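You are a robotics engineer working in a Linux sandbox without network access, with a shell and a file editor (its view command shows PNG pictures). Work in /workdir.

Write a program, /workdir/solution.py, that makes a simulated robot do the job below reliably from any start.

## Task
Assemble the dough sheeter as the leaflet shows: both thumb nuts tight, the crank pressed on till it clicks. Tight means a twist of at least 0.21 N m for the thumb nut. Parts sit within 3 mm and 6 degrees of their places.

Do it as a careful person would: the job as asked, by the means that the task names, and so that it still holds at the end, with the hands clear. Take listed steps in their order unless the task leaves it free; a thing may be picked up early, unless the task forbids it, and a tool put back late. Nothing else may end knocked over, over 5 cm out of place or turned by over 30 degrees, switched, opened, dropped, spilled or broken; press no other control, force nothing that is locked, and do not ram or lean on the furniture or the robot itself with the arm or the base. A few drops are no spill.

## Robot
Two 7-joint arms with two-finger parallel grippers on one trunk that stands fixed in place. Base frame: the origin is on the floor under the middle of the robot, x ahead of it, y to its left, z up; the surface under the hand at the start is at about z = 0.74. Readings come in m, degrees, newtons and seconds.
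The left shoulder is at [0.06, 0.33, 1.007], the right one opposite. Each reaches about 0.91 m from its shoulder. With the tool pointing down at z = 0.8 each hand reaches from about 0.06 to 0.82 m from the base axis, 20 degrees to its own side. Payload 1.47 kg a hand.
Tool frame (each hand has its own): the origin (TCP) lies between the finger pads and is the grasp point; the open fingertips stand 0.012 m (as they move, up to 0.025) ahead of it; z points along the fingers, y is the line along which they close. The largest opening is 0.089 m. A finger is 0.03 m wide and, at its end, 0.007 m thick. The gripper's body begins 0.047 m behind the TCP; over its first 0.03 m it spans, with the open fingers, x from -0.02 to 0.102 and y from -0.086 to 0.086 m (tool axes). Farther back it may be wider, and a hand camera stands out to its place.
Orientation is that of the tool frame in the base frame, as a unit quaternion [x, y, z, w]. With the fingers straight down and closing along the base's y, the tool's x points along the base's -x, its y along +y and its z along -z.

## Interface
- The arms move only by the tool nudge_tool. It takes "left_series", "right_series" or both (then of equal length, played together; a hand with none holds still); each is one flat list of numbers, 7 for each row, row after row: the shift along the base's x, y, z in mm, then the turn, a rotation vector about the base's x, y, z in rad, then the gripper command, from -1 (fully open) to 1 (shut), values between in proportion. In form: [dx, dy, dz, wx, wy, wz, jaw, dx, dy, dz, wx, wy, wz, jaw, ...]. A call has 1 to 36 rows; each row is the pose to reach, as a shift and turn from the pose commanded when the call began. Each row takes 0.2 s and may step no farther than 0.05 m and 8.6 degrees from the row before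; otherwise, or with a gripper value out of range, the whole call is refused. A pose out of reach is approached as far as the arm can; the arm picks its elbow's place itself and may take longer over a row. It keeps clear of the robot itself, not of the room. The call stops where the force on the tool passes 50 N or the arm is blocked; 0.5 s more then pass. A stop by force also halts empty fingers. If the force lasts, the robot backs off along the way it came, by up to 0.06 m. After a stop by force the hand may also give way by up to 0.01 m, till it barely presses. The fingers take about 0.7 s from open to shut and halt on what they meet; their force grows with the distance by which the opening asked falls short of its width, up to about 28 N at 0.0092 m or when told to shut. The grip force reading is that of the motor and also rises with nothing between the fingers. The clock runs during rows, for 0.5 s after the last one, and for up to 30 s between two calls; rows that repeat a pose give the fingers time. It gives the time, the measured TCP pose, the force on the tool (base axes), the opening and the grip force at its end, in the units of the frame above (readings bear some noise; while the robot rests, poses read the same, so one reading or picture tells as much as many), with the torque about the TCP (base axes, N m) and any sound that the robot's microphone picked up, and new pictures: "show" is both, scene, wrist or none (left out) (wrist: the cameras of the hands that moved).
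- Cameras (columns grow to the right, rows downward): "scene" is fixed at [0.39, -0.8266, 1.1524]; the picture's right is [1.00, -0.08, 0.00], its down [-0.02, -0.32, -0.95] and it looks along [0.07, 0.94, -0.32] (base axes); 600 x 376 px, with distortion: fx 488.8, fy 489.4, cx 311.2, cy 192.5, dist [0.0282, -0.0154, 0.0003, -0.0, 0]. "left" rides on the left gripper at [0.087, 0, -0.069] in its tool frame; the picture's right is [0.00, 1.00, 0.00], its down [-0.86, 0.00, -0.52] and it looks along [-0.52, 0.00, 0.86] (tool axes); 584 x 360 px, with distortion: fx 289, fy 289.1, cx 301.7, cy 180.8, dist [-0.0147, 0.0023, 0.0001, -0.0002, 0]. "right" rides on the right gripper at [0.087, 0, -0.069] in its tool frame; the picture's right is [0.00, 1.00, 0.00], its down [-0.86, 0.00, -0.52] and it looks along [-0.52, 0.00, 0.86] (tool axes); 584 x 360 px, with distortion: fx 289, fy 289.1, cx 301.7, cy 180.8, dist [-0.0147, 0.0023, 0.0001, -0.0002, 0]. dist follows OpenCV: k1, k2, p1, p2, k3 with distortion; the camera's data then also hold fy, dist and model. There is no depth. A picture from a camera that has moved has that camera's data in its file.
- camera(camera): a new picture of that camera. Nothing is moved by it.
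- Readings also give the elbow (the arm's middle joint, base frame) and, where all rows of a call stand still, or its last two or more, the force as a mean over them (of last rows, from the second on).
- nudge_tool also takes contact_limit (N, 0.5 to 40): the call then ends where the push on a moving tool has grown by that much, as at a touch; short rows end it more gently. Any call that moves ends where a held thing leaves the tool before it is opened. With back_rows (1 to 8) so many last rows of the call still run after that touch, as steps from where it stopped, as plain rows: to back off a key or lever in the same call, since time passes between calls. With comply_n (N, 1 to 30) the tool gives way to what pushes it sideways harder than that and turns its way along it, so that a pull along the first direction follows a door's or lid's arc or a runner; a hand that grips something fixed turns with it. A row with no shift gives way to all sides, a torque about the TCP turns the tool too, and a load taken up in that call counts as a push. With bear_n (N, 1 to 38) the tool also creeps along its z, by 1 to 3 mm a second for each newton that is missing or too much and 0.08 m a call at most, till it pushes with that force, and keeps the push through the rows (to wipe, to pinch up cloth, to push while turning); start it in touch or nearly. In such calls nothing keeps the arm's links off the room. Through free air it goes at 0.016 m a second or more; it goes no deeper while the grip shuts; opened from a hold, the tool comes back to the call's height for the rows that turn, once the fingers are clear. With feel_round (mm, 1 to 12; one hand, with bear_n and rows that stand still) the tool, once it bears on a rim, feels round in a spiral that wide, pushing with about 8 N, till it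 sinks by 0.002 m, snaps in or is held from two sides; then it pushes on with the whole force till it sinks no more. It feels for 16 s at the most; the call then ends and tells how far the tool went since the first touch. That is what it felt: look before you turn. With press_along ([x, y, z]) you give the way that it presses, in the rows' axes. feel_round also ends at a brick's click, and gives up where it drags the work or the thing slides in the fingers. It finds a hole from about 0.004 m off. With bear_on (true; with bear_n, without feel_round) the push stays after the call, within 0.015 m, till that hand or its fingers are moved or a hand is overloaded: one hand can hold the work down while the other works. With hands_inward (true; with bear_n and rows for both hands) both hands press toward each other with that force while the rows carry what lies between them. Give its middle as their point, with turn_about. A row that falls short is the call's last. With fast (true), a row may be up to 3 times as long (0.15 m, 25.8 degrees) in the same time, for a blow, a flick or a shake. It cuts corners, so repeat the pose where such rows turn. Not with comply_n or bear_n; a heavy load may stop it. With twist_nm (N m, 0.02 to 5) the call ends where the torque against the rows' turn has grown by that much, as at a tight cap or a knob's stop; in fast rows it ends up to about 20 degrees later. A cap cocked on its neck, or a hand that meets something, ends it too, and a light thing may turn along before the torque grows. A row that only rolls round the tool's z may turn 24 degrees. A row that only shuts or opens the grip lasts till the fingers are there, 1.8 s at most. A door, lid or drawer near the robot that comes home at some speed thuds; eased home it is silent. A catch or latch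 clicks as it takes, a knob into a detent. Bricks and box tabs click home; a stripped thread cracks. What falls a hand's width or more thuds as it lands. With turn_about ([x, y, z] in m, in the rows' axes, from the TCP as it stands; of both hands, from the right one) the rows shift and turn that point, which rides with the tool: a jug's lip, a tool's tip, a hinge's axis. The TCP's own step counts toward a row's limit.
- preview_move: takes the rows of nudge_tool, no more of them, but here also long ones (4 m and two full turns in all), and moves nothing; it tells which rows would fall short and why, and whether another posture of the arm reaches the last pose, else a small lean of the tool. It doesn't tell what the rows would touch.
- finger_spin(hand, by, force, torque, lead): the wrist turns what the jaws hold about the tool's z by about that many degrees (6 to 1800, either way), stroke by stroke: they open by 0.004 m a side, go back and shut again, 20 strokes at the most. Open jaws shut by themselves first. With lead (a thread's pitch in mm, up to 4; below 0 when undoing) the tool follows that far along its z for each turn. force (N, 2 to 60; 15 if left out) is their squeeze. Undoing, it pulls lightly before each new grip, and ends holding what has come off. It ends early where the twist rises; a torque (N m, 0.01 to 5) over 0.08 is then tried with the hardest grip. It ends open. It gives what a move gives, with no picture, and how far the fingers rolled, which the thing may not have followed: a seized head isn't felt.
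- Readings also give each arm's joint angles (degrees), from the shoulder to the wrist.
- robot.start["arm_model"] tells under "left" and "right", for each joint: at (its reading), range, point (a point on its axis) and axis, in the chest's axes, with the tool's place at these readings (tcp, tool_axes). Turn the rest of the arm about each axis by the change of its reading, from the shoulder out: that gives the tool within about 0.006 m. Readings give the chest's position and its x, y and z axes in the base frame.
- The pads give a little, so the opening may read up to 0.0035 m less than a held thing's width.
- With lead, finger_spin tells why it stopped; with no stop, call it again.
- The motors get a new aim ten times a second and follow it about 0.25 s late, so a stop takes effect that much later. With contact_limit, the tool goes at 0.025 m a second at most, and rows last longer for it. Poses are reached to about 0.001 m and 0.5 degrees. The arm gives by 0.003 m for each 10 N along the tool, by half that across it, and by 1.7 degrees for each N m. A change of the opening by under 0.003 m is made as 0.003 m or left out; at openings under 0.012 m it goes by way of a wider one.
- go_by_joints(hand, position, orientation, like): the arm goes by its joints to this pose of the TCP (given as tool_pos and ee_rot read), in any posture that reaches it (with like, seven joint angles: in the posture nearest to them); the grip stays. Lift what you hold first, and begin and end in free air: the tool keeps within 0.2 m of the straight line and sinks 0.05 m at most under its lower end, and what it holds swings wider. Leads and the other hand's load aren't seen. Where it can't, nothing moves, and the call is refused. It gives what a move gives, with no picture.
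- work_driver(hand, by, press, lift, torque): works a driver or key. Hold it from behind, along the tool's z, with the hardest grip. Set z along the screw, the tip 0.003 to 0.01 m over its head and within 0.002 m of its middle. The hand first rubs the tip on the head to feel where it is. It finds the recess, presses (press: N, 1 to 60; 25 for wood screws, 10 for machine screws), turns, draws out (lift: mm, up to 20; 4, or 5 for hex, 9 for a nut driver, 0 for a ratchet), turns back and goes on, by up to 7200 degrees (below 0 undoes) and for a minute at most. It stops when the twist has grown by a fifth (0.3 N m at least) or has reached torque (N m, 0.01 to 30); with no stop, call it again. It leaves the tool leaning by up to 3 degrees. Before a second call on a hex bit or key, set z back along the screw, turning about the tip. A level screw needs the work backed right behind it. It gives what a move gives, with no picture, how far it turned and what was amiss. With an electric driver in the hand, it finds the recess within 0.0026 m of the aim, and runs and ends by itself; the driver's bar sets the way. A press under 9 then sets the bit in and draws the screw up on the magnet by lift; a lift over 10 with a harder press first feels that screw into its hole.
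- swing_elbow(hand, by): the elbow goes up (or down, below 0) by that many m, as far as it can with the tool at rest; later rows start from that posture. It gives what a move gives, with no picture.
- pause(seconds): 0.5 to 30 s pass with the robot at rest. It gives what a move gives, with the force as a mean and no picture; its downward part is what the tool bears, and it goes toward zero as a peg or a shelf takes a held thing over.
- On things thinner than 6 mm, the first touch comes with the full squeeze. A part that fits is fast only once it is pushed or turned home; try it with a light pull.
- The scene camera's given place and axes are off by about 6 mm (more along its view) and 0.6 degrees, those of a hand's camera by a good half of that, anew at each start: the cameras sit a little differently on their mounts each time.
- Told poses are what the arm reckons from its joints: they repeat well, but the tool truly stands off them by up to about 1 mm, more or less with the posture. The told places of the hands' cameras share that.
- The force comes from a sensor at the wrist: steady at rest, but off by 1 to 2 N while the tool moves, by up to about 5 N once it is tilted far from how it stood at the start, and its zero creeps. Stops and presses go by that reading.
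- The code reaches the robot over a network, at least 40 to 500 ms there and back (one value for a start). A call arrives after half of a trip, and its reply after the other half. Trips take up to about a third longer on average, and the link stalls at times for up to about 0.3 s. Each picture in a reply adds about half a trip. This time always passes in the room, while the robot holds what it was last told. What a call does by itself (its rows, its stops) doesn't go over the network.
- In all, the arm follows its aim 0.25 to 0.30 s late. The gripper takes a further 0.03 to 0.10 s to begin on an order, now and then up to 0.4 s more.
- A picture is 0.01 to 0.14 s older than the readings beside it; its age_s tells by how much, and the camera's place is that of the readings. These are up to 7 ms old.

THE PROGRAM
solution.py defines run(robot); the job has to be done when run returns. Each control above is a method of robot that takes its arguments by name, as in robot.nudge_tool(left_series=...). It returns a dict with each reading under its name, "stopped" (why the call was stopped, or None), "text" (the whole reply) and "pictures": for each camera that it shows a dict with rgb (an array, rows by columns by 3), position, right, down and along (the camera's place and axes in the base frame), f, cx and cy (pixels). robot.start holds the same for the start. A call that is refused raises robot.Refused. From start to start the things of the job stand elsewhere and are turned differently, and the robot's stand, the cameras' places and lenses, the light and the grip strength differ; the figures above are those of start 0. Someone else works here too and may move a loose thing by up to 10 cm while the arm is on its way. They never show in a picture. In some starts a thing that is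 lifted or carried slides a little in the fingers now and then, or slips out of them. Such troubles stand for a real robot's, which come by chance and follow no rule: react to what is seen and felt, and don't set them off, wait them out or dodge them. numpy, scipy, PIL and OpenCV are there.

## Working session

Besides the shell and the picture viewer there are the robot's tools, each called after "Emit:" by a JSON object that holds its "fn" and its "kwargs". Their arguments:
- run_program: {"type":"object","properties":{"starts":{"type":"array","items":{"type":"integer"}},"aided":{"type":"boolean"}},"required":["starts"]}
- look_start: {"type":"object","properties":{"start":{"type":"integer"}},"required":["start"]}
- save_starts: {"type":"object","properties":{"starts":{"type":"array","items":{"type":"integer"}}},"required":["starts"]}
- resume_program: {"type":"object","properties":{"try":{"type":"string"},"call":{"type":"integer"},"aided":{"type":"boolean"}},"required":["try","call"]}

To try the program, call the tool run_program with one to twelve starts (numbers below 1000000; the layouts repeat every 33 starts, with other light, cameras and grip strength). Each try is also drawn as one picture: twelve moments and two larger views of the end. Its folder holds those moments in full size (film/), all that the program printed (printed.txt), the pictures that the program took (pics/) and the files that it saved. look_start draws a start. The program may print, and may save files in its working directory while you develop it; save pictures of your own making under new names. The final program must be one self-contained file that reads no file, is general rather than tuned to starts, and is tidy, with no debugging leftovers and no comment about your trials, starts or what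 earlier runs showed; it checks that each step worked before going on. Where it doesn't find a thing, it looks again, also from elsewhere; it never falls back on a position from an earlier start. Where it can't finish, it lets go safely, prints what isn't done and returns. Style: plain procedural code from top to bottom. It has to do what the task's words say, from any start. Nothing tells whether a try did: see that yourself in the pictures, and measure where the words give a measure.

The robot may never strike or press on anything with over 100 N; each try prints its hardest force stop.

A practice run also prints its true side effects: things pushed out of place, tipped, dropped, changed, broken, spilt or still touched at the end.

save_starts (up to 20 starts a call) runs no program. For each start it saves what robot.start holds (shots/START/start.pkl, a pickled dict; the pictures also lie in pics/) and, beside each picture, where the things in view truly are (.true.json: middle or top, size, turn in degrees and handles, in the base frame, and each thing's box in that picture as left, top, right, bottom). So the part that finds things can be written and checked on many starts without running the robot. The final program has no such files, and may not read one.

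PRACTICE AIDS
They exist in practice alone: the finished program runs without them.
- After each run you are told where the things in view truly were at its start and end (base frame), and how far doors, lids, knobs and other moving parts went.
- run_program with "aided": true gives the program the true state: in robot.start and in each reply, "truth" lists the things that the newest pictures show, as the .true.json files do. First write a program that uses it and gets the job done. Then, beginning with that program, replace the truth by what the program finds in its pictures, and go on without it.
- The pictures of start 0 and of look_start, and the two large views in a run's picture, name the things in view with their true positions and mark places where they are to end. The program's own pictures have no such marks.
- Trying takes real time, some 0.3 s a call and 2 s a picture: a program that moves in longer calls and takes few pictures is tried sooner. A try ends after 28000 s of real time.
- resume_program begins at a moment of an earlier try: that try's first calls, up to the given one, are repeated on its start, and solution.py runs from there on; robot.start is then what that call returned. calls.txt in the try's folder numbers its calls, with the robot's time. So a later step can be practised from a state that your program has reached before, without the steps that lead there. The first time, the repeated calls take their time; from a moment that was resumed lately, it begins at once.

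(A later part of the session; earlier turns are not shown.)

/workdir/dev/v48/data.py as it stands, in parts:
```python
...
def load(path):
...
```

Emit:
{"fn": "run_program", "kwargs": {"starts": [1020,1021,1022,1023,1024,1025], "aided": false}}

```text
start 1020: the program ran to its end; ended at 1778 s after 752 calls; force stops 0; side effects: none; picture: runs/049_start1020/film.png
truly, at the start (base frame, m): bottom bearing middle [0.507, 0.227, 0.761], turned -113.0 degrees; bottom bearing middle [0.45, 0.425, 0.751], turned -179.0 degrees; middle bearing middle [0.547, 0.389, 0.772], turned 71.0 degrees; middle bearing middle [0.397, 0.291, 0.772], turned 135.0 degrees; top bearing middle [0.379, 0.372, 0.759], turned -91.0 degrees; top bearing middle [0.472, 0.311, 0.765], turned 26.0 degrees; white roller middle [0.594, 0.26, 0.779], turned 0.0 degrees; steel roller middle [0.664, 0.249, 0.779], turned 0.0 degrees; feed plate middle [0.455, -0.423, 0.771], turned -78.0 degrees; feed plate middle [0.424, -0.302, 0.77], turned 174.0 degrees; top bridge middle [0.668, -0.32, 0.77], turned -90.0 degrees; flour duster middle [0.725, -0.102, 0.768], turned -150.0 degrees; thumb nut middle [0.432, 0.11, 0.76], turned 132.0 degrees; thumb nut middle [0.378, 0.171, 0.754], turned -90.0 degrees; crank handle middle [0.453, -0.205, 0.763], turned 0.0 degrees; sheeter frame middle [0.575, -0.02, 0.825], turned -90.0 degrees
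truly, at the end (base frame, m): bottom bearing middle [0.575, -0.105, 0.801], turned 90.0 degrees; middle bearing middle [0.575, 0.065, 0.83], turned 90.0 degrees; middle bearing middle [0.575, -0.105, 0.83], turned -90.0 degrees; top bearing middle [0.575, 0.065, 0.863], turned -90.0 degrees; top bearing middle [0.575, -0.105, 0.863], turned -90.0 degrees; white roller middle [0.575, -0.019, 0.81], turned 180.0 degrees; steel roller middle [0.576, -0.03, 0.85], turned 180.0 degrees; feed plate middle [0.516, -0.02, 0.826], turned 90.0 degrees; feed plate middle [0.634, -0.02, 0.826], turned 90.0 degrees; top bridge middle [0.575, -0.02, 0.886], turned -90.0 degrees; flour duster middle [0.575, -0.019, 0.912], turned 10.0 degrees; thumb nut middle [0.596, 0.065, 0.892], turned 64.0 degrees; thumb nut middle [0.554, -0.105, 0.892], turned -27.0 degrees; crank handle middle [0.572, -0.16, 0.822], turned 180.0 degrees

start 1021: the program ran to its end; ended at 2124 s after 840 calls; force stops 0; side effects: none; picture: runs/049_start1021/film.png
truly, at the start (base frame, m): bottom bearing middle [0.36, 0.306, 0.761], turned -167.0 degrees; bottom bearing middle [0.57, 0.212, 0.755], turned -136.0 degrees; middle bearing middle [0.581, 0.057, 0.751], turned -136.0 degrees; middle bearing middle [0.462, 0.18, 0.772], turned -77.0 degrees; top bearing middle [0.295, 0.136, 0.765], turned 124.0 degrees; top bearing middle [0.208, 0.259, 0.751], turned -129.0 degrees; white roller middle [0.444, 0.31, 0.779], turned 0.0 degrees; steel roller middle [0.514, 0.299, 0.779], turned 0.0 degrees; feed plate middle [0.425, -0.31, 0.772], turned -90.0 degrees; feed plate middle [0.308, -0.407, 0.765], turned -105.0 degrees; top bridge middle [0.518, -0.27, 0.77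], turned -90.0 degrees; flour duster middle [0.368, 0.208, 0.78], turned 58.0 degrees; thumb nut middle [0.497, -0.136, 0.76], turned 178.0 degrees; thumb nut middle [0.552, -0.032, 0.76], turned 25.0 degrees; crank handle middle [0.303, -0.155, 0.763], turned 0.0 degrees; sheeter frame middle [0.425, 0.03, 0.825], turned -90.0 degrees
truly, at the end (base frame, m): bottom bearing middle [0.425, 0.115, 0.801], turned 89.0 degrees; bottom bearing middle [0.425, -0.055, 0.801], turned -90.0 degrees; middle bearing middle [0.425, -0.055, 0.83], turned 90.0 degrees; middle bearing middle [0.425, 0.115, 0.83], turned 90.0 degrees; top bearing middle [0.425, -0.055, 0.863], turned 90.0 degrees; top bearing middle [0.425, 0.115, 0.863], turned 90.0 degrees; white roller middle [0.425, 0.029, 0.81], turned 0.0 degrees; steel roller middle [0.425, 0.02, 0.85], turned 180.0 degrees; feed plate middle [0.484, 0.03, 0.826], turned -90.0 degrees; feed plate middle [0.365, 0.031, 0.826], turned 90.0 degrees; top bridge middle [0.425, 0.03, 0.886], turned -90.0 degrees; flour duster middle [0.425, 0.029, 0.912], turned 32.0 degrees; thumb nut middle [0.445, 0.115, 0.892], turned 88.0 degrees; thumb nut middle [0.404, -0.055, 0.892], turned -133.0 degrees; crank handle middle [0.422, -0.11, 0.822], turned 180.0 degrees

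start 1022: the program ran to its end; ended at 1612 s after 699 calls; force stops 0; side effects: none; picture: runs/049_start1022/film.png
truly, at the start (base frame, m): bottom bearing middle [0.475, 0.102, 0.761], turned -1.0 degrees; bottom bearing middle [0.471, 0.401, 0.761], turned 176.0 degrees; middle bearing middle [0.498, 0.297, 0.772], turned -95.0 degrees; middle bearing middle [0.532, 0.358, 0.772], turned 166.0 degrees; top bearing middle [0.405, 0.175, 0.751], turned -51.0 degrees; top bearing middle [0.532, 0.482, 0.751], turned -98.0 degrees; white roller middle [0.644, 0.31, 0.779], turned 0.0 degrees; steel roller middle [0.714, 0.299, 0.779], turned 0.0 degrees; feed plate middle [0.625, -0.31, 0.772], turned -90.0 degrees; feed plate middle [0.477, -0.408, 0.758], turned 144.0 degrees; top bridge middle [0.718, -0.27, 0.77], turned -90.0 degrees; flour duster middle [0.487, -0.053, 0.78], turned -115.0 degrees; thumb nut middle [0.52, 0.188, 0.76], turned 172.0 degrees; thumb nut middle [0.534, -0.268, 0.76], turned -101.0 degrees; crank handle middle [0.503, -0.155, 0.763], turned 0.0 degrees; sheeter frame middle [0.625, 0.03, 0.825], turned -90.0 degrees
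truly, at the end (base frame, m): bottom bearing middle [0.625, -0.055, 0.801], turned 90.0 degrees; bottom bearing middle [0.625, 0.115, 0.801], turned 90.0 degrees; middle bearing middle [0.626, -0.055, 0.83], turned -90.0 degrees; middle bearing middle [0.625, 0.116, 0.83], turned 90.0 degrees; top bearing middle [0.626, -0.055, 0.863], turned -90.0 degrees; top bearing middle [0.625, 0.116, 0.863], turned 90.0 degrees; white roller middle [0.625, 0.029, 0.81], turned 0.0 degrees; steel roller middle [0.626, 0.02, 0.85], turned -180.0 degrees; feed plate middle [0.685, 0.031, 0.826], turned -90.0 degrees; feed plate middle [0.566, 0.031, 0.826], turned -90.0 degrees; top bridge middle [0.626, 0.03, 0.886], turned -90.0 degrees; flour duster middle [0.627, 0.031, 0.912], turned -128.0 degrees; thumb nut middle [0.646, 0.115, 0.892], turned -43.0 degrees; thumb nut middle [0.605, -0.055, 0.892], turned 64.0 degrees; crank handle middle [0.623, -0.11, 0.822], turned 180.0 degrees

start 1023: the program ran to its end; ended at 1957 s after 815 calls; force stops 0; side effects: none; picture: runs/049_start1023/film.png
truly, at the start (base frame, m): bottom bearing middle [0.298, 0.392, 0.761], turned -162.0 degrees; bottom bearing middle [0.295, 0.235, 0.761], turned 139.0 degrees; middle bearing middle [0.28, 0.297, 0.772], turned -145.0 degrees; middle bearing middle [0.229, 0.395, 0.76], turned 164.0 degrees; top bearing middle [0.376, 0.273, 0.765], turned -20.0 degrees; top bearing middle [0.447, 0.526, 0.751], turned 122.0 degrees; white roller middle [0.444, 0.36, 0.779], turned 0.0 degrees; steel roller middle [0.514, 0.349, 0.779], turned 0.0 degrees; feed plate middle [0.425, -0.26, 0.772], turned -90.0 degrees; feed plate middle [0.32, -0.26, 0.772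], turned -90.0 degrees; top bridge middle [0.518, -0.22, 0.77], turned -90.0 degrees; flour duster middle [0.267, 0.01, 0.78], turned -123.0 degrees; thumb nut middle [0.452, -0.083, 0.76], turned -100.0 degrees; thumb nut middle [0.233, 0.106, 0.751], turned 110.0 degrees; crank handle middle [0.303, -0.105, 0.763], turned 0.0 degrees; sheeter frame middle [0.425, 0.08, 0.825], turned -90.0 degrees
truly, at the end (base frame, m): bottom bearing middle [0.426, 0.165, 0.801], turned -91.0 degrees; bottom bearing middle [0.425, -0.005, 0.801], turned 90.0 degrees; middle bearing middle [0.425, -0.005, 0.83], turned -90.0 degrees; middle bearing middle [0.425, 0.165, 0.83], turned 90.0 degrees; top bearing middle [0.425, -0.005, 0.863], turned 90.0 degrees; white roller middle [0.425, 0.08, 0.81], turned 0.0 degrees; steel roller middle [0.426, 0.07, 0.85], turned -180.0 degrees; feed plate middle [0.485, 0.08, 0.826], turned 90.0 degrees; feed plate middle [0.366, 0.08, 0.826], turned 90.0 degrees; top bridge middle [0.425, 0.08, 0.886], turned -90.0 degrees; flour duster middle [0.425, 0.081, 0.912], turned 30.0 degrees; thumb nut middle [0.446, 0.165, 0.892], turned 93.0 degrees; thumb nut middle [0.405, -0.005, 0.892], turned 138.0 degrees; crank handle middle [0.423, -0.06, 0.822], turned 180.0 degrees

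start 1024: the program ran to its end; ended at 1685 s after 762 calls; force stops 0; side effects: none; picture: runs/049_start1024/film.png
truly, at the start (base frame, m): bottom bearing middle [0.287, 0.181, 0.761], turned 3.0 degrees; bottom bearing middle [0.291, 0.43, 0.761], turned 139.0 degrees; middle bearing middle [0.224, 0.297, 0.757], turned -83.0 degrees; middle bearing middle [0.405, 0.176, 0.772], turned -103.0 degrees; top bearing middle [0.574, 0.255, 0.753], turned 176.0 degrees; top bearing middle [0.253, 0.346, 0.765], turned 0.0 degrees; white roller middle [0.444, 0.31, 0.779], turned 0.0 degrees; steel roller middle [0.514, 0.299, 0.779], turned 0.0 degrees; feed plate middle [0.419, -0.375, 0.771], turned 88.0 degrees; feed plate middle [0.32, -0.31, 0.772], turned -90.0 degrees; top bridge middle [0.518, -0.27, 0.77], turned -90.0 degrees; flour duster middle [0.273, -0.014, 0.78], turned 61.0 degrees; thumb nut middle [0.338, 0.236, 0.76], turned -106.0 degrees; thumb nut middle [0.308, 0.058, 0.76], turned -143.0 degrees; crank handle middle [0.303, -0.155, 0.763], turned 0.0 degrees; sheeter frame middle [0.425, 0.03, 0.825], turned -90.0 degrees
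truly, at the end (base frame, m): bottom bearing middle [0.424, -0.055, 0.801], turned -91.0 degrees; middle bearing middle [0.425, 0.115, 0.83], turned -90.0 degrees; middle bearing middle [0.425, -0.056, 0.83], turned 90.0 degrees; top bearing middle [0.425, -0.056, 0.863], turned 90.0 degrees; top bearing middle [0.425, 0.115, 0.863], turned 90.0 degrees; white roller middle [0.425, 0.031, 0.81], turned 180.0 degrees; steel roller middle [0.425, 0.02, 0.85], turned 180.0 degrees; feed plate middle [0.366, 0.03, 0.826], turned -90.0 degrees; feed plate middle [0.484, 0.03, 0.826], turned 90.0 degrees; top bridge middle [0.424, 0.03, 0.886], turned 90.0 degrees; flour duster middle [0.425, 0.03, 0.912], turned -111.0 degrees; thumb nut middle [0.404, -0.055, 0.892], turned 60.0 degrees; thumb nut middle [0.445, 0.115, 0.892], turned -148.0 degrees; crank handle middle [0.423, -0.11, 0.823], turned -179.0 degrees

start 1025: the program ran to its end; ended at 1549 s after 709 calls; force stops 0; side effects: none; picture: runs/049_start1025/film.png
truly, at the start (base frame, m): bottom bearing middle [0.323, 0.168, 0.751], turned -158.0 degrees; bottom bearing middle [0.38, 0.275, 0.761], turned -100.0 degrees; middle bearing middle [0.479, 0.185, 0.772], turned 178.0 degrees; middle bearing middle [0.5, 0.125, 0.772], turned 13.0 degrees; top bearing middle [0.461, 0.302, 0.765], turned -23.0 degrees; top bearing middle [0.484, 0.407, 0.759], turned 177.0 degrees; white roller middle [0.544, 0.26, 0.779], turned 0.0 degrees; steel roller middle [0.614, 0.249, 0.779], turned 0.0 degrees; feed plate middle [0.525, -0.36, 0.772], turned -90.0 degrees; feed plate middle [0.423, -0.423, 0.771], turned 105.0 degrees; top bridge middle [0.618, -0.32, 0.77], turned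 -90.0 degrees; flour duster middle [0.36, -0.126, 0.78], turned 85.0 degrees; thumb nut middle [0.412, 0.162, 0.76], turned 72.0 degrees; thumb nut middle [0.347, 0.06, 0.76], turned -2.0 degrees; crank handle middle [0.403, -0.205, 0.763], turned 0.0 degrees; sheeter frame middle [0.525, -0.02, 0.825], turned -90.0 degrees
truly, at the end (base frame, m): bottom bearing middle [0.525, -0.105, 0.801], turned 90.0 degrees; middle bearing middle [0.525, 0.066, 0.83], turned 90.0 degrees; middle bearing middle [0.525, -0.105, 0.83], turned -90.0 degrees; top bearing middle [0.525, -0.105, 0.863], turned -90.0 degrees; steel roller middle [0.525, -0.03, 0.85], turned 180.0 degrees; feed plate middle [0.585, -0.019, 0.826], turned -90.0 degrees; feed plate middle [0.466, -0.02, 0.826], turned -90.0 degrees; top bridge middle [0.525, -0.02, 0.886], turned 90.0 degrees; flour duster middle [0.525, -0.021, 0.912], turned -60.0 degrees; thumb nut middle [0.545, 0.065, 0.892], turned 149.0 degrees; thumb nut middle [0.504, -0.105, 0.892], turned 16.0 degrees; crank handle middle [0.522, -0.16, 0.822], turned 180.0 degrees
```

```bash
cd /workdir && for s in 1020 1021 1022 1023 1024 1025; do echo "== $s: $(wc -c < runs/049_start$s/printed.txt) bytes printed"; cat runs/049_start$s/printed.txt; grep -c -i "snap" runs/049_start$s/calls.txt; done; python3 tmp/ends.py 049_start1020:0.575:-0.02 049_start1023:0.425:0.08 049_start1024:0.425:0.03 049_start1025:0.525:-0.02; ls runs/049_start1025; tail -5 runs/049_start1025/calls.txt | cut -c1-300
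```

```text
== 1020: 0 bytes printed
0
== 1021: 0 bytes printed
0
== 1022: 0 bytes printed
0
== 1023: 0 bytes printed
0
== 1024: 0 bytes printed
0
== 1025: 0 bytes printed
0
calls.txt
film
film.png
pics
printed.txt
solution.py
705 1540.3 s nudge_tool
706 1543.6 s go_by_joints
707 1545.5 s nudge_tool
708 1547.9 s nudge_tool
709 1548.8 s nudge_tool
```

View /workdir/runs/049_start1025/film.png

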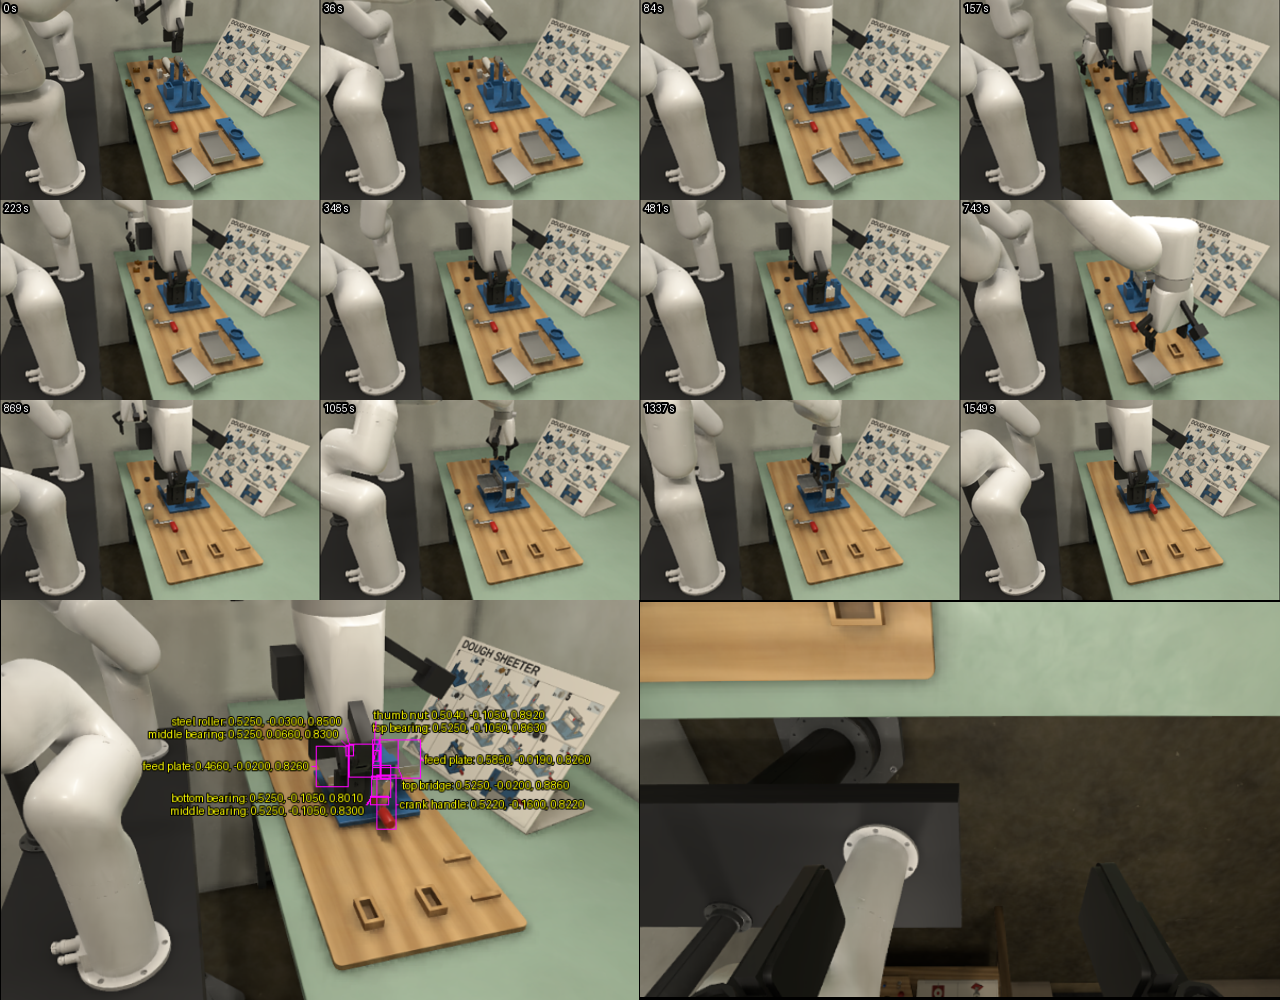

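View /workdir/tmp/g.png

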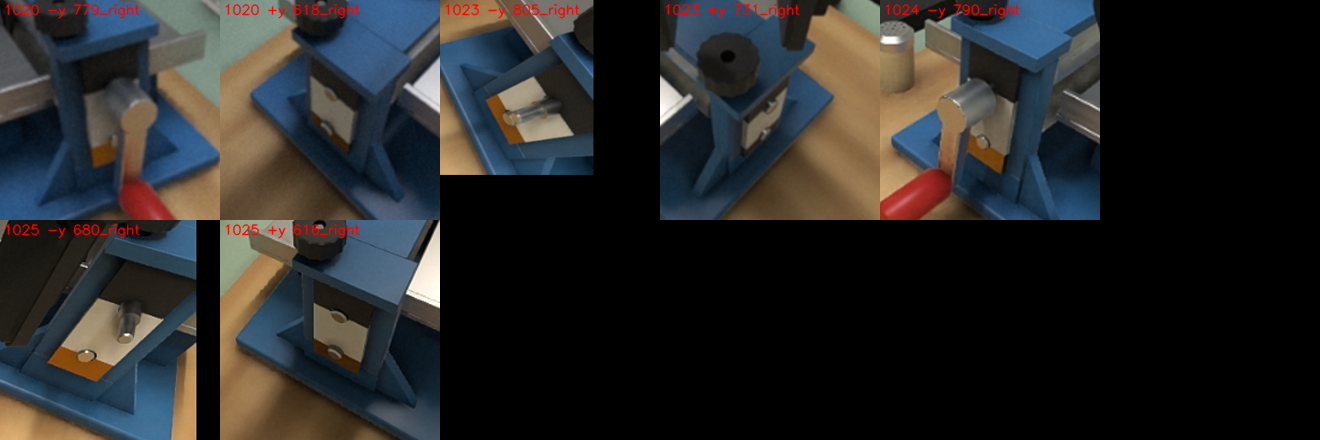

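```bash
cd /workdir && cat tmp/ends.py; cat tmp/last.py; cat tmp/grid.py; ls runs/049_start1025/pics | grep png | tr '\n' ' ' | cut -c1-3000
```

```text
# crops of the two bearing stacks from the latest pictures that show them squarely
import sys,glob,os,json,cv2,numpy as np
rows=[]
for arg in sys.argv[1:]:
    run,fx,fy=arg.split(':'); fx,fy=float(fx),float(fy); row=[]
    fs=sorted(glob.glob(f'/workdir/runs/{run}/pics/*_[lr]*.png'),key=lambda f:int(os.path.basename(f).split('_')[0]))
    for side in (-1,1):
        P=np.array([fx,fy+side*0.097,0.835]); best=None
        for k,f in enumerate(fs[-45:]):
            p=json.load(open(f[:-4]+'.json')); d=P-np.array(p['position']); z=d@p['along']
            if z<=0.05: continue
            u,v=p['f']*d@p['right']/z+p['cx'],p['f']*d@p['down']/z+p['cy']
            face=-side*d[1]/np.linalg.norm(d)
            if 50<u<534 and 45<v<270 and face>0.2:
                s=face/np.linalg.norm(d)+k*0.02
                if best is None or s>best[0]: best=(s,f,u,v,z)
        if best is None: row.append(np.zeros((220,220,3),np.uint8)); continue
        s,f,u,v,z=best; h=0.065*289/z
        im=cv2.warpAffine(cv2.imread(f),np.array([[-110/h,0,110+u*110/h],[0,-110/h,110+v*110/h]]),(220,220),flags=cv2.INTER_CUBIC)
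        cv2.putText(im,run[9:]+(' -y ' if side<0 else ' +y ')+os.path.basename(f)[:-4],(3,14),0,.45,(0,0,255),1,cv2.LINE_AA); row.append(im)
    rows.append(np.hstack(row))
while len(rows)%3: rows.append(rows[0]*0)
cv2.imwrite('/workdir/tmp/g.png',np.vstack([np.hstack(rows[i:i+3]) for i in range(0,len(rows),3)]))
import sys,glob,os,cv2,numpy as np
ims=[]
for d in sys.argv[2:]:
    fs=sorted(glob.glob(f'/workdir/runs/{d}/pics/*.png'),key=lambda f:int(os.path.basename(f).split('_')[0]))[-int(sys.argv[1]):]
    for f in fs:
        im=np.ascontiguousarray(cv2.imread(f)[::-1,::-1]); cv2.putText(im,d+' '+os.path.basename(f),(3,14),0,.45,(0,0,255),1,cv2.LINE_AA); ims.append(im)
while len(ims)%2: ims.append(ims[0]*0)
cv2.imwrite('/workdir/tmp/l.png',np.vstack([np.hstack(ims[i:i+2]) for i in range(0,len(ims),2)]))
import sys,glob,os,cv2,numpy as np
d=sys.argv[1]; a,b=int(sys.argv[2]),int(sys.argv[3])
fs=sorted(glob.glob(f'/workdir/runs/{d}/pics/*.png'),key=lambda f:int(os.path.basename(f).split('_')[0]))
fs=[f for f in fs if a<=int(os.path.basename(f).split('_')[0])<=b]
ims=[]
for f in fs:
    im=np.ascontiguousarray(cv2.imread(f)[::-1,::-1]); im=cv2.resize(im,(438,270),interpolation=cv2.INTER_AREA); cv2.putText(im,os.path.basename(f),(3,14),0,.45,(0,0,255),1,cv2.LINE_AA); ims.append(im)
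while len(ims)%3: ims.append(ims[0]*0)
cv2.imwrite('/workdir/tmp/g.png',np.vstack([np.hstack(ims[i:i+3]) for i in range(0,len(ims),3)]))
000_left.png 000_right.png 000_scene.png 006_right.png 020_left.png 035_right.png 039_right.png 044_right.png 047_right.png 051_right.png 055_right.png 058_right.png 069_left.png 075_left.png 081_left.png 086_left.png 089_left.png 093_left.png 097_left.png 103_left.png 109_left.png 117_left.png 131_left.png 142_left.png 153_left.png 159_left.png 164_left.png 173_left.png 179_left.png 184_left.png 195_left.png 198_left.png 209_left.png 213_left.png 218_left.png 223_left.png 232_left.png 235_left.png 246_left.png 249_left.png 253_left.png 258_left.png 267_left.png 269_left.png 279_left.png 284_left.png 289_left.png 295_left.png 303_left.png 305_left.png 316_left.png 320_left.png 324_left.png 329_left.png 337_left.png 339_left.png 350_left.png 353_left.png 357_left.png 363_left.png 372_left.png 374_left.png 383_left.png 387_left.png 391_left.png 396_left.png 401_left.png 410_left.png 412_left.png 420_left.png 425_left.png 431_left.png 440_left.png 450_left.png 452_left.png 461_left.png 469_right.png 472_right.png 477_right.png 485_right.png 487_right.png 495_right.png 500_right.png 503_right.png 507_right.png 515_right.png 517_right.png 526_right.png 530_right.png 533_right.png 538_right.png 546_right.png 548_right.png 557_right.png 565_left.png 570_left.png 580_right.png 589_right.png 591_right.png 600_right.png 604_right.png 616_right.png 623_left.png 629_left.png 638_right.png 646_right.png 648_right.png 657_right.png 661_right.png 673_right.png 677_right.png 680_right.png 684_right.png 692_right.png 694_right.png 718_right.png 722_right.png 725_right.png 733_left.png 746_left.png 748_left.png 763_left.png 
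```

```bash
cd /workdir && cat > tmp/post.py <<'EOF'
# crops round a point from all wrist pictures that show it
import sys,glob,os,json,cv2,numpy as np
run=sys.argv[1]; P=np.array([float(x) for x in sys.argv[2:5]]); a,b=int(sys.argv[5]),int(sys.argv[6])
fs=sorted(glob.glob(f'/workdir/runs/{run}/pics/*_[lr]*.png'),key=lambda f:int(os.path.basename(f).split('_')[0]))
ims=[]
for f in fs:
    n=int(os.path.basename(f).split('_')[0])
    if not a<=n<=b: continue
    p=json.load(open(f[:-4]+'.json')); d=P-np.array(p['position']); z=d@p['along']
    if z<=0.05: continue
    u,v=p['f']*d@p['right']/z+p['cx'],p['f']*d@p['down']/z+p['cy']
    if 30<u<554 and 20<v<330 and np.linalg.norm(d)<0.4:
        h=0.07*289/z
        im=cv2.warpAffine(cv2.imread(f),np.array([[-100/h,0,100+u*100/h],[0,-100/h,100+v*100/h]]),(200,200),flags=cv2.INTER_CUBIC)
        cv2.putText(im,os.path.basename(f)[:-4],(3,14),0,.45,(0,0,255),1,cv2.LINE_AA); ims.append(im)
ims=ims[:24]
while len(ims)%6: ims.append(ims[0]*0)
cv2.imwrite('/workdir/tmp/g.png',np.vstack([np.hstack(ims[i:i+6]) for i in range(0,len(ims),6)]))
EOF
python3 tmp/post.py 049_start1024 0.425 0.115 0.815 150 520
```

```text
(no output)
```

View /workdir/tmp/g.png

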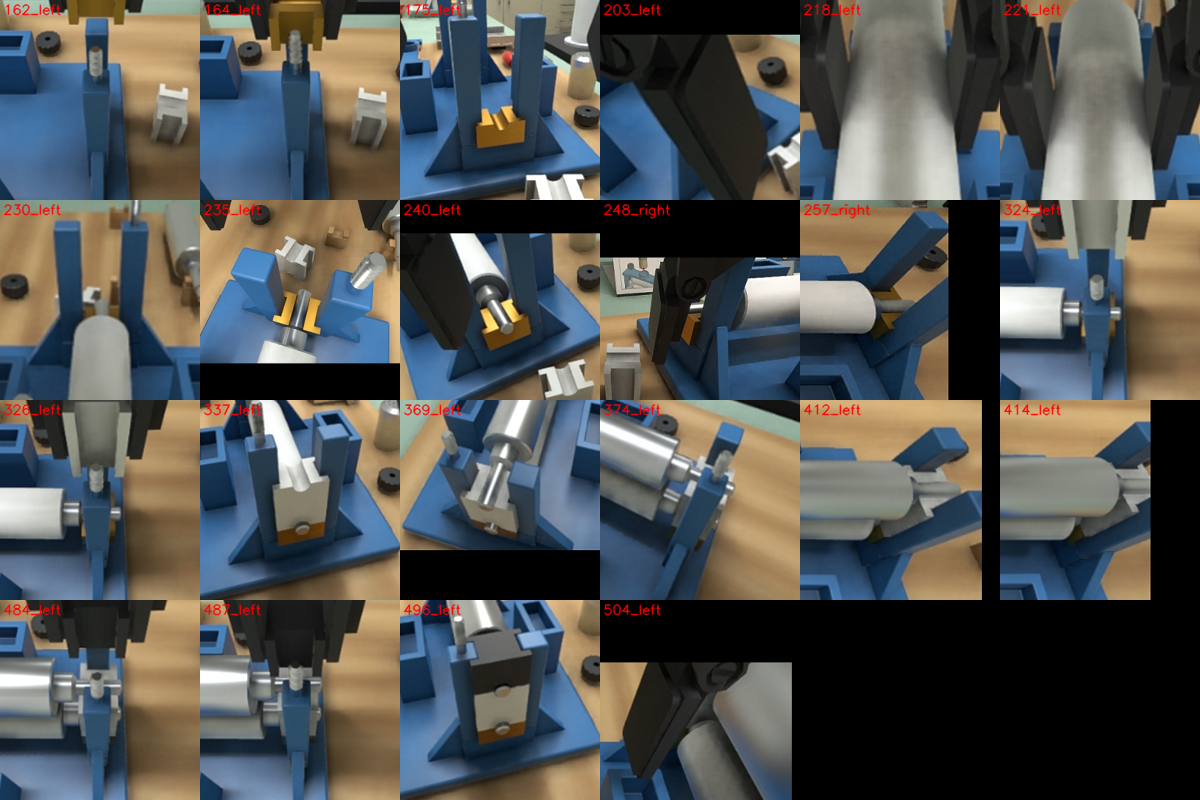

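```bash
cd /workdir && grep -n -i -E "truth|pickle|open\(|imwrite|imread|np\.(save|load)|json|debug|dbg|todo|trial|earlier run|start [0-9]|inj" solution.py | head -20; echo ---; grep -n "print(" solution.py; echo ---; grep -n -E "^(import|from) " solution.py; echo ---; python3 -m pyflakes solution.py 2>&1 | head; md5sum solution.py
```

```text
---
2259:        print("The job broke off:", repr(trouble))
2261:        print("Not done:", ", ".join(name for name, _ in STEPS[done:]))
2268:            print("The", hand, "hand could not draw back:", refusal)
---
6:import functools
8:import cv2
9:import numpy as np
10:from scipy.optimize import least_squares
11:from scipy.spatial import ConvexHull, cKDTree
12:from scipy.spatial.transform import Rotation
---
python3.13: No module named pyflakes
b5676fc2765017a975e8df2362888064  solution.py
```

Emit:
{"fn": "run_program", "kwargs": {"starts": [1026,1027,1028,1029,1031,1032], "aided": false}}

```text
start 1026: the program ran to its end; ended at 1766 s after 757 calls; force stops 0; side effects: none; picture: runs/050_start1026/film.png
truly, at the start (base frame, m): bottom bearing middle [0.384, 0.376, 0.757], turned -113.0 degrees; bottom bearing middle [0.509, 0.257, 0.761], turned 146.0 degrees; middle bearing middle [0.588, 0.424, 0.765], turned -14.0 degrees; middle bearing middle [0.489, 0.426, 0.751], turned 52.0 degrees; top bearing middle [0.537, 0.416, 0.759], turned 176.0 degrees; top bearing middle [0.449, 0.17, 0.765], turned 8.0 degrees; white roller middle [0.594, 0.26, 0.779], turned 0.0 degrees; steel roller middle [0.664, 0.249, 0.779], turned 0.0 degrees; feed plate middle [0.575, -0.36, 0.772], turned -90.0 degrees; feed plate middle [0.452, -0.432, 0.77], turned 25.0 degrees; top bridge middle [0.668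, -0.32, 0.77], turned -90.0 degrees; flour duster middle [0.636, -0.168, 0.78], turned 95.0 degrees; thumb nut middle [0.385, 0.078, 0.753], turned 101.0 degrees; thumb nut middle [0.725, -0.135, 0.748], turned -169.0 degrees; crank handle middle [0.453, -0.205, 0.763], turned 0.0 degrees; sheeter frame middle [0.575, -0.02, 0.825], turned -90.0 degrees
truly, at the end (base frame, m): bottom bearing middle [0.575, 0.065, 0.801], turned 89.0 degrees; bottom bearing middle [0.575, -0.106, 0.801], turned 90.0 degrees; middle bearing middle [0.575, -0.106, 0.83], turned -90.0 degrees; middle bearing middle [0.575, 0.065, 0.83], turned 90.0 degrees; top bearing middle [0.575, 0.065, 0.863], turned -90.0 degrees; top bearing middle [0.575, -0.106, 0.863], turned 90.0 degrees; white roller middle [0.575, -0.021, 0.81], turned 180.0 degrees; steel roller middle [0.575, -0.03, 0.85], turned 180.0 degrees; feed plate middle [0.635, -0.02, 0.826], turned -90.0 degrees; feed plate middle [0.515, -0.02, 0.826], turned 90.0 degrees; top bridge middle [0.575, -0.02, 0.886], turned 90.0 degrees; flour duster middle [0.575, -0.021, 0.912], turned 178.0 degrees; thumb nut middle [0.596, 0.065, 0.892], turned 15.0 degrees; thumb nut middle [0.554, -0.105, 0.892], turned 13.0 degrees; crank handle middle [0.572, -0.16, 0.822], turned 180.0 degrees

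start 1027: the program ran to its end; ended at 1736 s after 799 calls; force stops 0; side effects: none; picture: runs/050_start1027/film.png
truly, at the start (base frame, m): bottom bearing middle [0.682, 0.16, 0.751], turned -37.0 degrees; bottom bearing middle [0.363, 0.347, 0.761], turned 54.0 degrees; middle bearing middle [0.469, 0.395, 0.751], turned -71.0 degrees; middle bearing middle [0.41, 0.241, 0.772], turned -104.0 degrees; top bearing middle [0.353, 0.001, 0.765], turned 65.0 degrees; top bearing middle [0.457, 0.127, 0.765], turned -16.0 degrees; white roller middle [0.544, 0.21, 0.779], turned 0.0 degrees; steel roller middle [0.614, 0.199, 0.779], turned 0.0 degrees; feed plate middle [0.525, -0.41, 0.772], turned -90.0 degrees; feed plate middle [0.412, -0.458, 0.77], turned 2.0 degrees; top bridge middle [0.618, -0.37, 0.77], turned -90.0 degrees; flour duster middle [0.392, -0.175, 0.78], turned 136.0 degrees; thumb nut middle [0.388, 0.056, 0.76], turned -74.0 degrees; thumb nut middle [0.391, 0.116, 0.76], turned 45.0 degrees; crank handle middle [0.403, -0.255, 0.763], turned 0.0 degrees; sheeter frame middle [0.525, -0.07, 0.825], turned -90.0 degrees
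truly, at the end (base frame, m): bottom bearing middle [0.525, -0.155, 0.801], turned -90.0 degrees; bottom bearing middle [0.526, 0.016, 0.801], turned 90.0 degrees; middle bearing middle [0.525, 0.016, 0.83], turned 90.0 degrees; middle bearing middle [0.525, -0.155, 0.83], turned -90.0 degrees; top bearing middle [0.525, -0.155, 0.863], turned -90.0 degrees; top bearing middle [0.526, 0.016, 0.863], turned -90.0 degrees; white roller middle [0.526, -0.07, 0.81], turned 0.0 degrees; steel roller middle [0.525, -0.079, 0.85], turned 180.0 degrees; feed plate middle [0.584, -0.069, 0.826], turned -90.0 degrees; feed plate middle [0.466, -0.07, 0.826], turned 90.0 degrees; top bridge middle [0.525, -0.069, 0.886], turned -90.0 degrees; flour duster middle [0.524, -0.069, 0.912], turned 136.0 degrees; thumb nut middle [0.546, 0.015, 0.892], turned 60.0 degrees; thumb nut middle [0.505, -0.155, 0.892], turned -131.0 degrees; crank handle middle [0.522, -0.21, 0.823], turned -179.0 degrees

start 1028: the program ran to its end; ended at 1731 s after 734 calls; force stops 0; side effects: none; picture: runs/050_start1028/film.png
truly, at the start (base frame, m): bottom bearing middle [0.457, 0.072, 0.761], turned -135.0 degrees; bottom bearing middle [0.361, 0.248, 0.761], turned -59.0 degrees; middle bearing middle [0.441, 0.26, 0.772], turned -75.0 degrees; middle bearing middle [0.338, 0.019, 0.772], turned -61.0 degrees; top bearing middle [0.473, 0.354, 0.759], turned 180.0 degrees; top bearing middle [0.386, 0.359, 0.759], turned -140.0 degrees; white roller middle [0.494, 0.21, 0.779], turned 0.0 degrees; steel roller middle [0.564, 0.199, 0.779], turned 0.0 degrees; feed plate middle [0.475, -0.41, 0.772], turned -90.0 degrees; feed plate middle [0.37, -0.41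, 0.772], turned -90.0 degrees; top bridge middle [0.568, -0.37, 0.77], turned -90.0 degrees; flour duster middle [0.501, -0.281, 0.78], turned 25.0 degrees; thumb nut middle [0.34, 0.068, 0.76], turned -96.0 degrees; thumb nut middle [0.338, -0.06, 0.76], turned -90.0 degrees; crank handle middle [0.353, -0.255, 0.763], turned 0.0 degrees; sheeter frame middle [0.475, -0.07, 0.825], turned -90.0 degrees
truly, at the end (base frame, m): bottom bearing middle [0.475, -0.155, 0.801], turned 90.0 degrees; middle bearing middle [0.475, 0.015, 0.83], turned -90.0 degrees; middle bearing middle [0.475, -0.156, 0.83], turned -90.0 degrees; top bearing middle [0.475, -0.156, 0.863], turned 90.0 degrees; top bearing middle [0.475, 0.015, 0.863], turned -90.0 degrees; white roller middle [0.476, -0.07, 0.81], turned 180.0 degrees; steel roller middle [0.476, -0.08, 0.85], turned 180.0 degrees; feed plate middle [0.534, -0.07, 0.826], turned -90.0 degrees; feed plate middle [0.415, -0.071, 0.826], turned 90.0 degrees; top bridge middle [0.476, -0.07, 0.886], turned -90.0 degrees; flour duster middle [0.475, -0.07, 0.912], turned -141.0 degrees; thumb nut middle [0.496, 0.015, 0.892], turned 20.0 degrees; thumb nut middle [0.454, -0.155, 0.892], turned -11.0 degrees; crank handle middle [0.472, -0.21, 0.822], turned 180.0 degrees

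start 1029: the program ran to its end; ended at 1821 s after 775 calls; force stops 0; side effects: none; picture: runs/050_start1029/film.png
truly, at the start (base frame, m): bottom bearing middle [0.584, 0.322, 0.751], turned 4.0 degrees; bottom bearing middle [0.562, 0.035, 0.758], turned 59.0 degrees; middle bearing middle [0.314, 0.293, 0.772], turned 162.0 degrees; middle bearing middle [0.372, 0.445, 0.772], turned -82.0 degrees; top bearing middle [0.353, 0.363, 0.765], turned -32.0 degrees; top bearing middle [0.374, 0.179, 0.765], turned -54.0 degrees; white roller middle [0.444, 0.31, 0.779], turned 0.0 degrees; steel roller middle [0.514, 0.299, 0.779], turned 0.0 degrees; feed plate middle [0.425, -0.31, 0.772], turned -90.0 degrees; feed plate middle [0.3, -0.265, 0.771], turned 24.0 degrees; top bridge middle [0.518, -0.27, 0.77], turned -90.0 degrees; flour duster middle [0.28, -0.071, 0.78], turned 85.0 degrees; thumb nut middle [0.234, 0.302, 0.751], turned -16.0 degrees; thumb nut middle [0.227, 0.149, 0.754], turned -89.0 degrees; crank handle middle [0.303, -0.155, 0.763], turned 0.0 degrees; sheeter frame middle [0.425, 0.03, 0.825], turned -90.0 degrees
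truly, at the end (base frame, m): bottom bearing middle [0.425, 0.115, 0.801], turned -90.0 degrees; bottom bearing middle [0.425, -0.055, 0.801], turned -90.0 degrees; middle bearing middle [0.425, -0.055, 0.83], turned 90.0 degrees; middle bearing middle [0.425, 0.115, 0.83], turned -90.0 degrees; top bearing middle [0.425, 0.115, 0.863], turned -90.0 degrees; top bearing middle [0.425, -0.055, 0.863], turned 90.0 degrees; white roller middle [0.425, 0.031, 0.81], turned 0.0 degrees; steel roller middle [0.426, 0.02, 0.85], turned 180.0 degrees; feed plate middle [0.485, 0.03, 0.826], turned -90.0 degrees; feed plate middle [0.365, 0.03, 0.826], turned 90.0 degrees; top bridge middle [0.425, 0.03, 0.886], turned -90.0 degrees; flour duster middle [0.425, 0.03, 0.912], turned 37.0 degrees; thumb nut middle [0.445, 0.115, 0.892], turned -20.0 degrees; thumb nut middle [0.404, -0.055, 0.892], turned 120.0 degrees; crank handle middle [0.422, -0.11, 0.822], turned 180.0 degrees

start 1031: the program ran to its end; ended at 1604 s after 690 calls; force stops 0; side effects: none; picture: runs/050_start1031/film.png
truly, at the start (base frame, m): bottom bearing middle [0.345, 0.155, 0.761], turned -81.0 degrees; bottom bearing middle [0.282, 0.368, 0.756], turned -130.0 degrees; middle bearing middle [0.35, 0.469, 0.766], turned -146.0 degrees; middle bearing middle [0.351, 0.243, 0.772], turned -149.0 degrees; top bearing middle [0.62, 0.313, 0.753], turned -176.0 degrees; top bearing middle [0.365, 0.401, 0.765], turned -63.0 degrees; white roller middle [0.494, 0.31, 0.779], turned 0.0 degrees; steel roller middle [0.564, 0.299, 0.779], turned 0.0 degrees; feed plate middle [0.461, -0.407, 0.765], turned -89.0 degrees; feed plate middle [0.368, -0.375, 0.771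], turned -82.0 degrees; top bridge middle [0.568, -0.27, 0.77], turned -90.0 degrees; flour duster middle [0.624, -0.116, 0.768], turned -108.0 degrees; thumb nut middle [0.602, 0.11, 0.76], turned 33.0 degrees; thumb nut middle [0.391, 0.295, 0.76], turned 106.0 degrees; crank handle middle [0.353, -0.155, 0.763], turned 0.0 degrees; sheeter frame middle [0.475, 0.03, 0.825], turned -90.0 degrees
truly, at the end (base frame, m): bottom bearing middle [0.475, -0.055, 0.801], turned -90.0 degrees; bottom bearing middle [0.475, 0.116, 0.801], turned -90.0 degrees; middle bearing middle [0.475, 0.116, 0.83], turned -90.0 degrees; middle bearing middle [0.475, -0.055, 0.83], turned -90.0 degrees; top bearing middle [0.475, -0.055, 0.863], turned 90.0 degrees; white roller middle [0.475, 0.032, 0.81], turned 0.0 degrees; steel roller middle [0.476, 0.021, 0.85], turned -180.0 degrees; feed plate middle [0.415, 0.031, 0.826], turned -90.0 degrees; feed plate middle [0.534, 0.031, 0.826], turned -90.0 degrees; top bridge middle [0.476, 0.031, 0.886], turned -90.0 degrees; flour duster middle [0.476, 0.031, 0.912], turned -37.0 degrees; thumb nut middle [0.455, -0.055, 0.892], turned 142.0 degrees; crank handle middle [0.472, -0.11, 0.822], turned 180.0 degrees

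start 1032: the program ran to its end; ended at 1667 s after 833 calls; force stops 0; side effects: none; picture: runs/050_start1032/film.png
truly, at the start (base frame, m): bottom bearing middle [0.28, -0.043, 0.756], turned -104.0 degrees; middle bearing middle [0.629, 0.061, 0.757], turned -41.0 degrees; middle bearing middle [0.487, 0.077, 0.772], turned -82.0 degrees; top bearing middle [0.337, 0.091, 0.765], turned -86.0 degrees; top bearing middle [0.416, 0.099, 0.765], turned -113.0 degrees; white roller middle [0.494, 0.21, 0.779], turned 0.0 degrees; steel roller middle [0.564, 0.199, 0.779], turned 0.0 degrees; feed plate middle [0.475, -0.41, 0.772], turned -90.0 degrees; feed plate middle [0.347, -0.465, 0.77], turned 172.0 degrees; top bridge middle [0.568, -0.37, 0.77], turned -90.0 degrees; flour duster middle [0.5, -0.239, 0.78], turned 63.0 degrees; thumb nut middle [0.305, 0.001, 0.76], turned 57.0 degrees; thumb nut middle [0.285, -0.368, 0.753], turned 117.0 degrees; crank handle middle [0.353, -0.255, 0.763], turned 0.0 degrees; sheeter frame middle [0.475, -0.07, 0.825], turned -90.0 degrees; sheeter board middle [0.45, -0.07, 0.76], turned -90.0 degrees
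truly, at the end (base frame, m): bottom bearing middle [0.475, -0.154, 0.801], turned 90.0 degrees; bottom bearing middle [0.475, 0.016, 0.801], turned -90.0 degrees; middle bearing middle [0.475, 0.016, 0.83], turned 90.0 degrees; middle bearing middle [0.474, -0.155, 0.83], turned -90.0 degrees; top bearing middle [0.475, 0.016, 0.863], turned 90.0 degrees; top bearing middle [0.474, -0.155, 0.863], turned 90.0 degrees; white roller middle [0.474, -0.069, 0.81], turned 180.0 degrees; steel roller middle [0.475, -0.08, 0.85], turned 180.0 degrees; feed plate middle [0.535, -0.069, 0.826], turned -90.0 degrees; feed plate middle [0.416, -0.07, 0.826], turned -91.0 degrees; top bridge middle [0.476, -0.07, 0.886], turned -90.0 degrees; flour duster middle [0.476, -0.071, 0.912], turned 74.0 degrees; thumb nut middle [0.495, 0.015, 0.892], turned 63.0 degrees; thumb nut middle [0.454, -0.155, 0.892], turned -87.0 degrees; crank handle middle [0.473, -0.21, 0.822], turned 180.0 degrees
```

```bash
cd /workdir && for s in 1026 1027 1028 1029 1031 1032; do echo "== $s: $(wc -c < runs/050_start$s/printed.txt) bytes printed"; cat runs/050_start$s/printed.txt; done; python3 tmp/post.py 050_start1028 0.475 0.015 0.83 420 900 && cp tmp/g.png tmp/a.png; python3 tmp/post.py 050_start1031 0.48 0.115 0.865 520 900 && cp tmp/g.png tmp/b.png; md5sum solution.py runs/050_start1032/solution.py
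```

```text
== 1026: 0 bytes printed
== 1027: 0 bytes printed
== 1028: 0 bytes printed
== 1029: 0 bytes printed
== 1031: 0 bytes printed
== 1032: 0 bytes printed
b5676fc2765017a975e8df2362888064  solution.py
b5676fc2765017a975e8df2362888064  runs/050_start1032/solution.py
```

View /workdir/tmp/a.png

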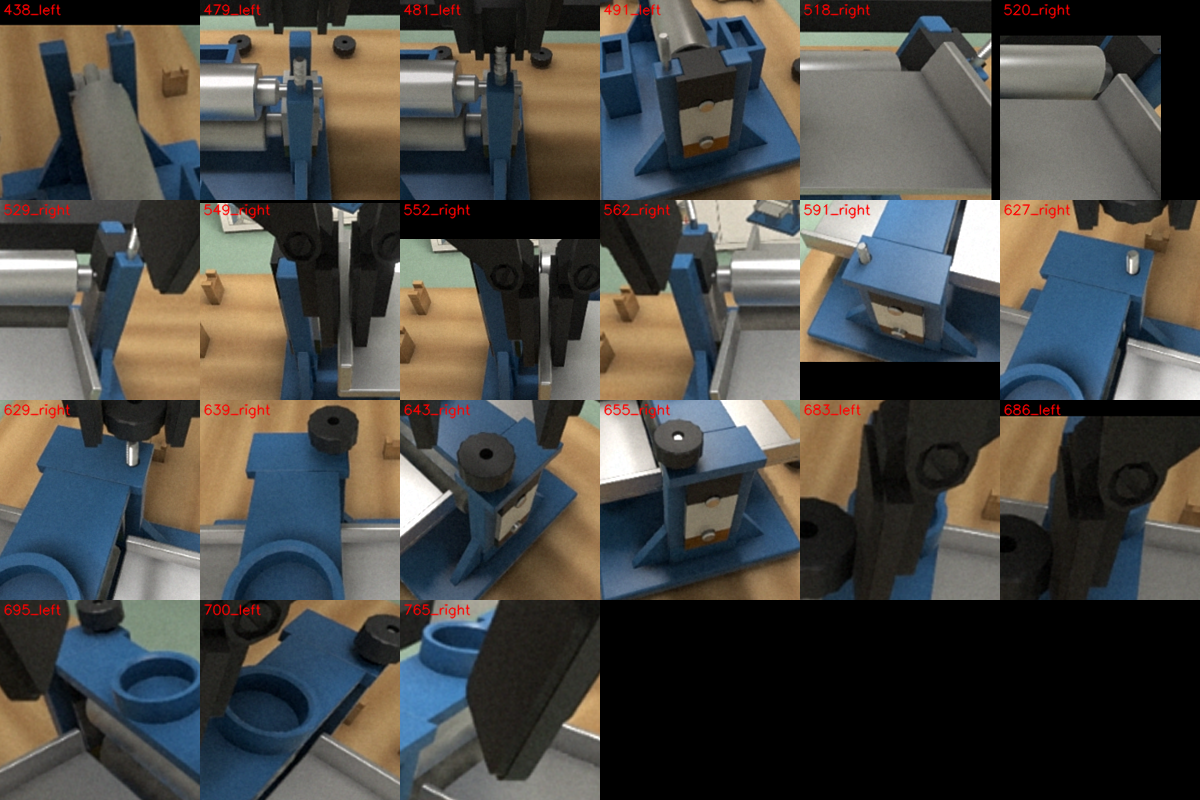

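View /workdir/tmp/b.png

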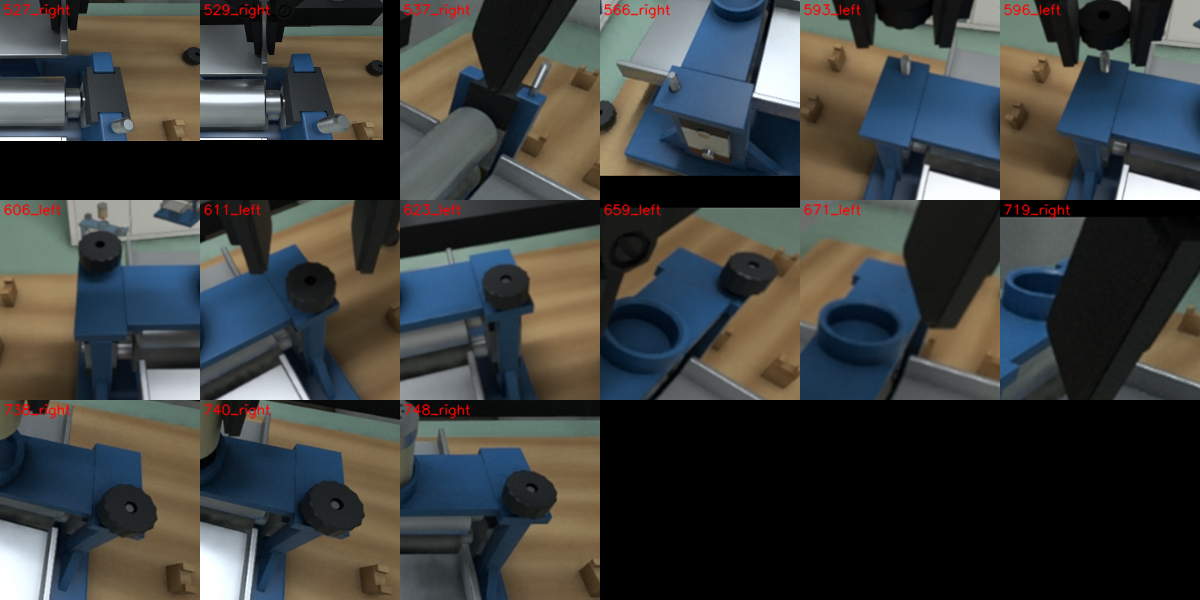

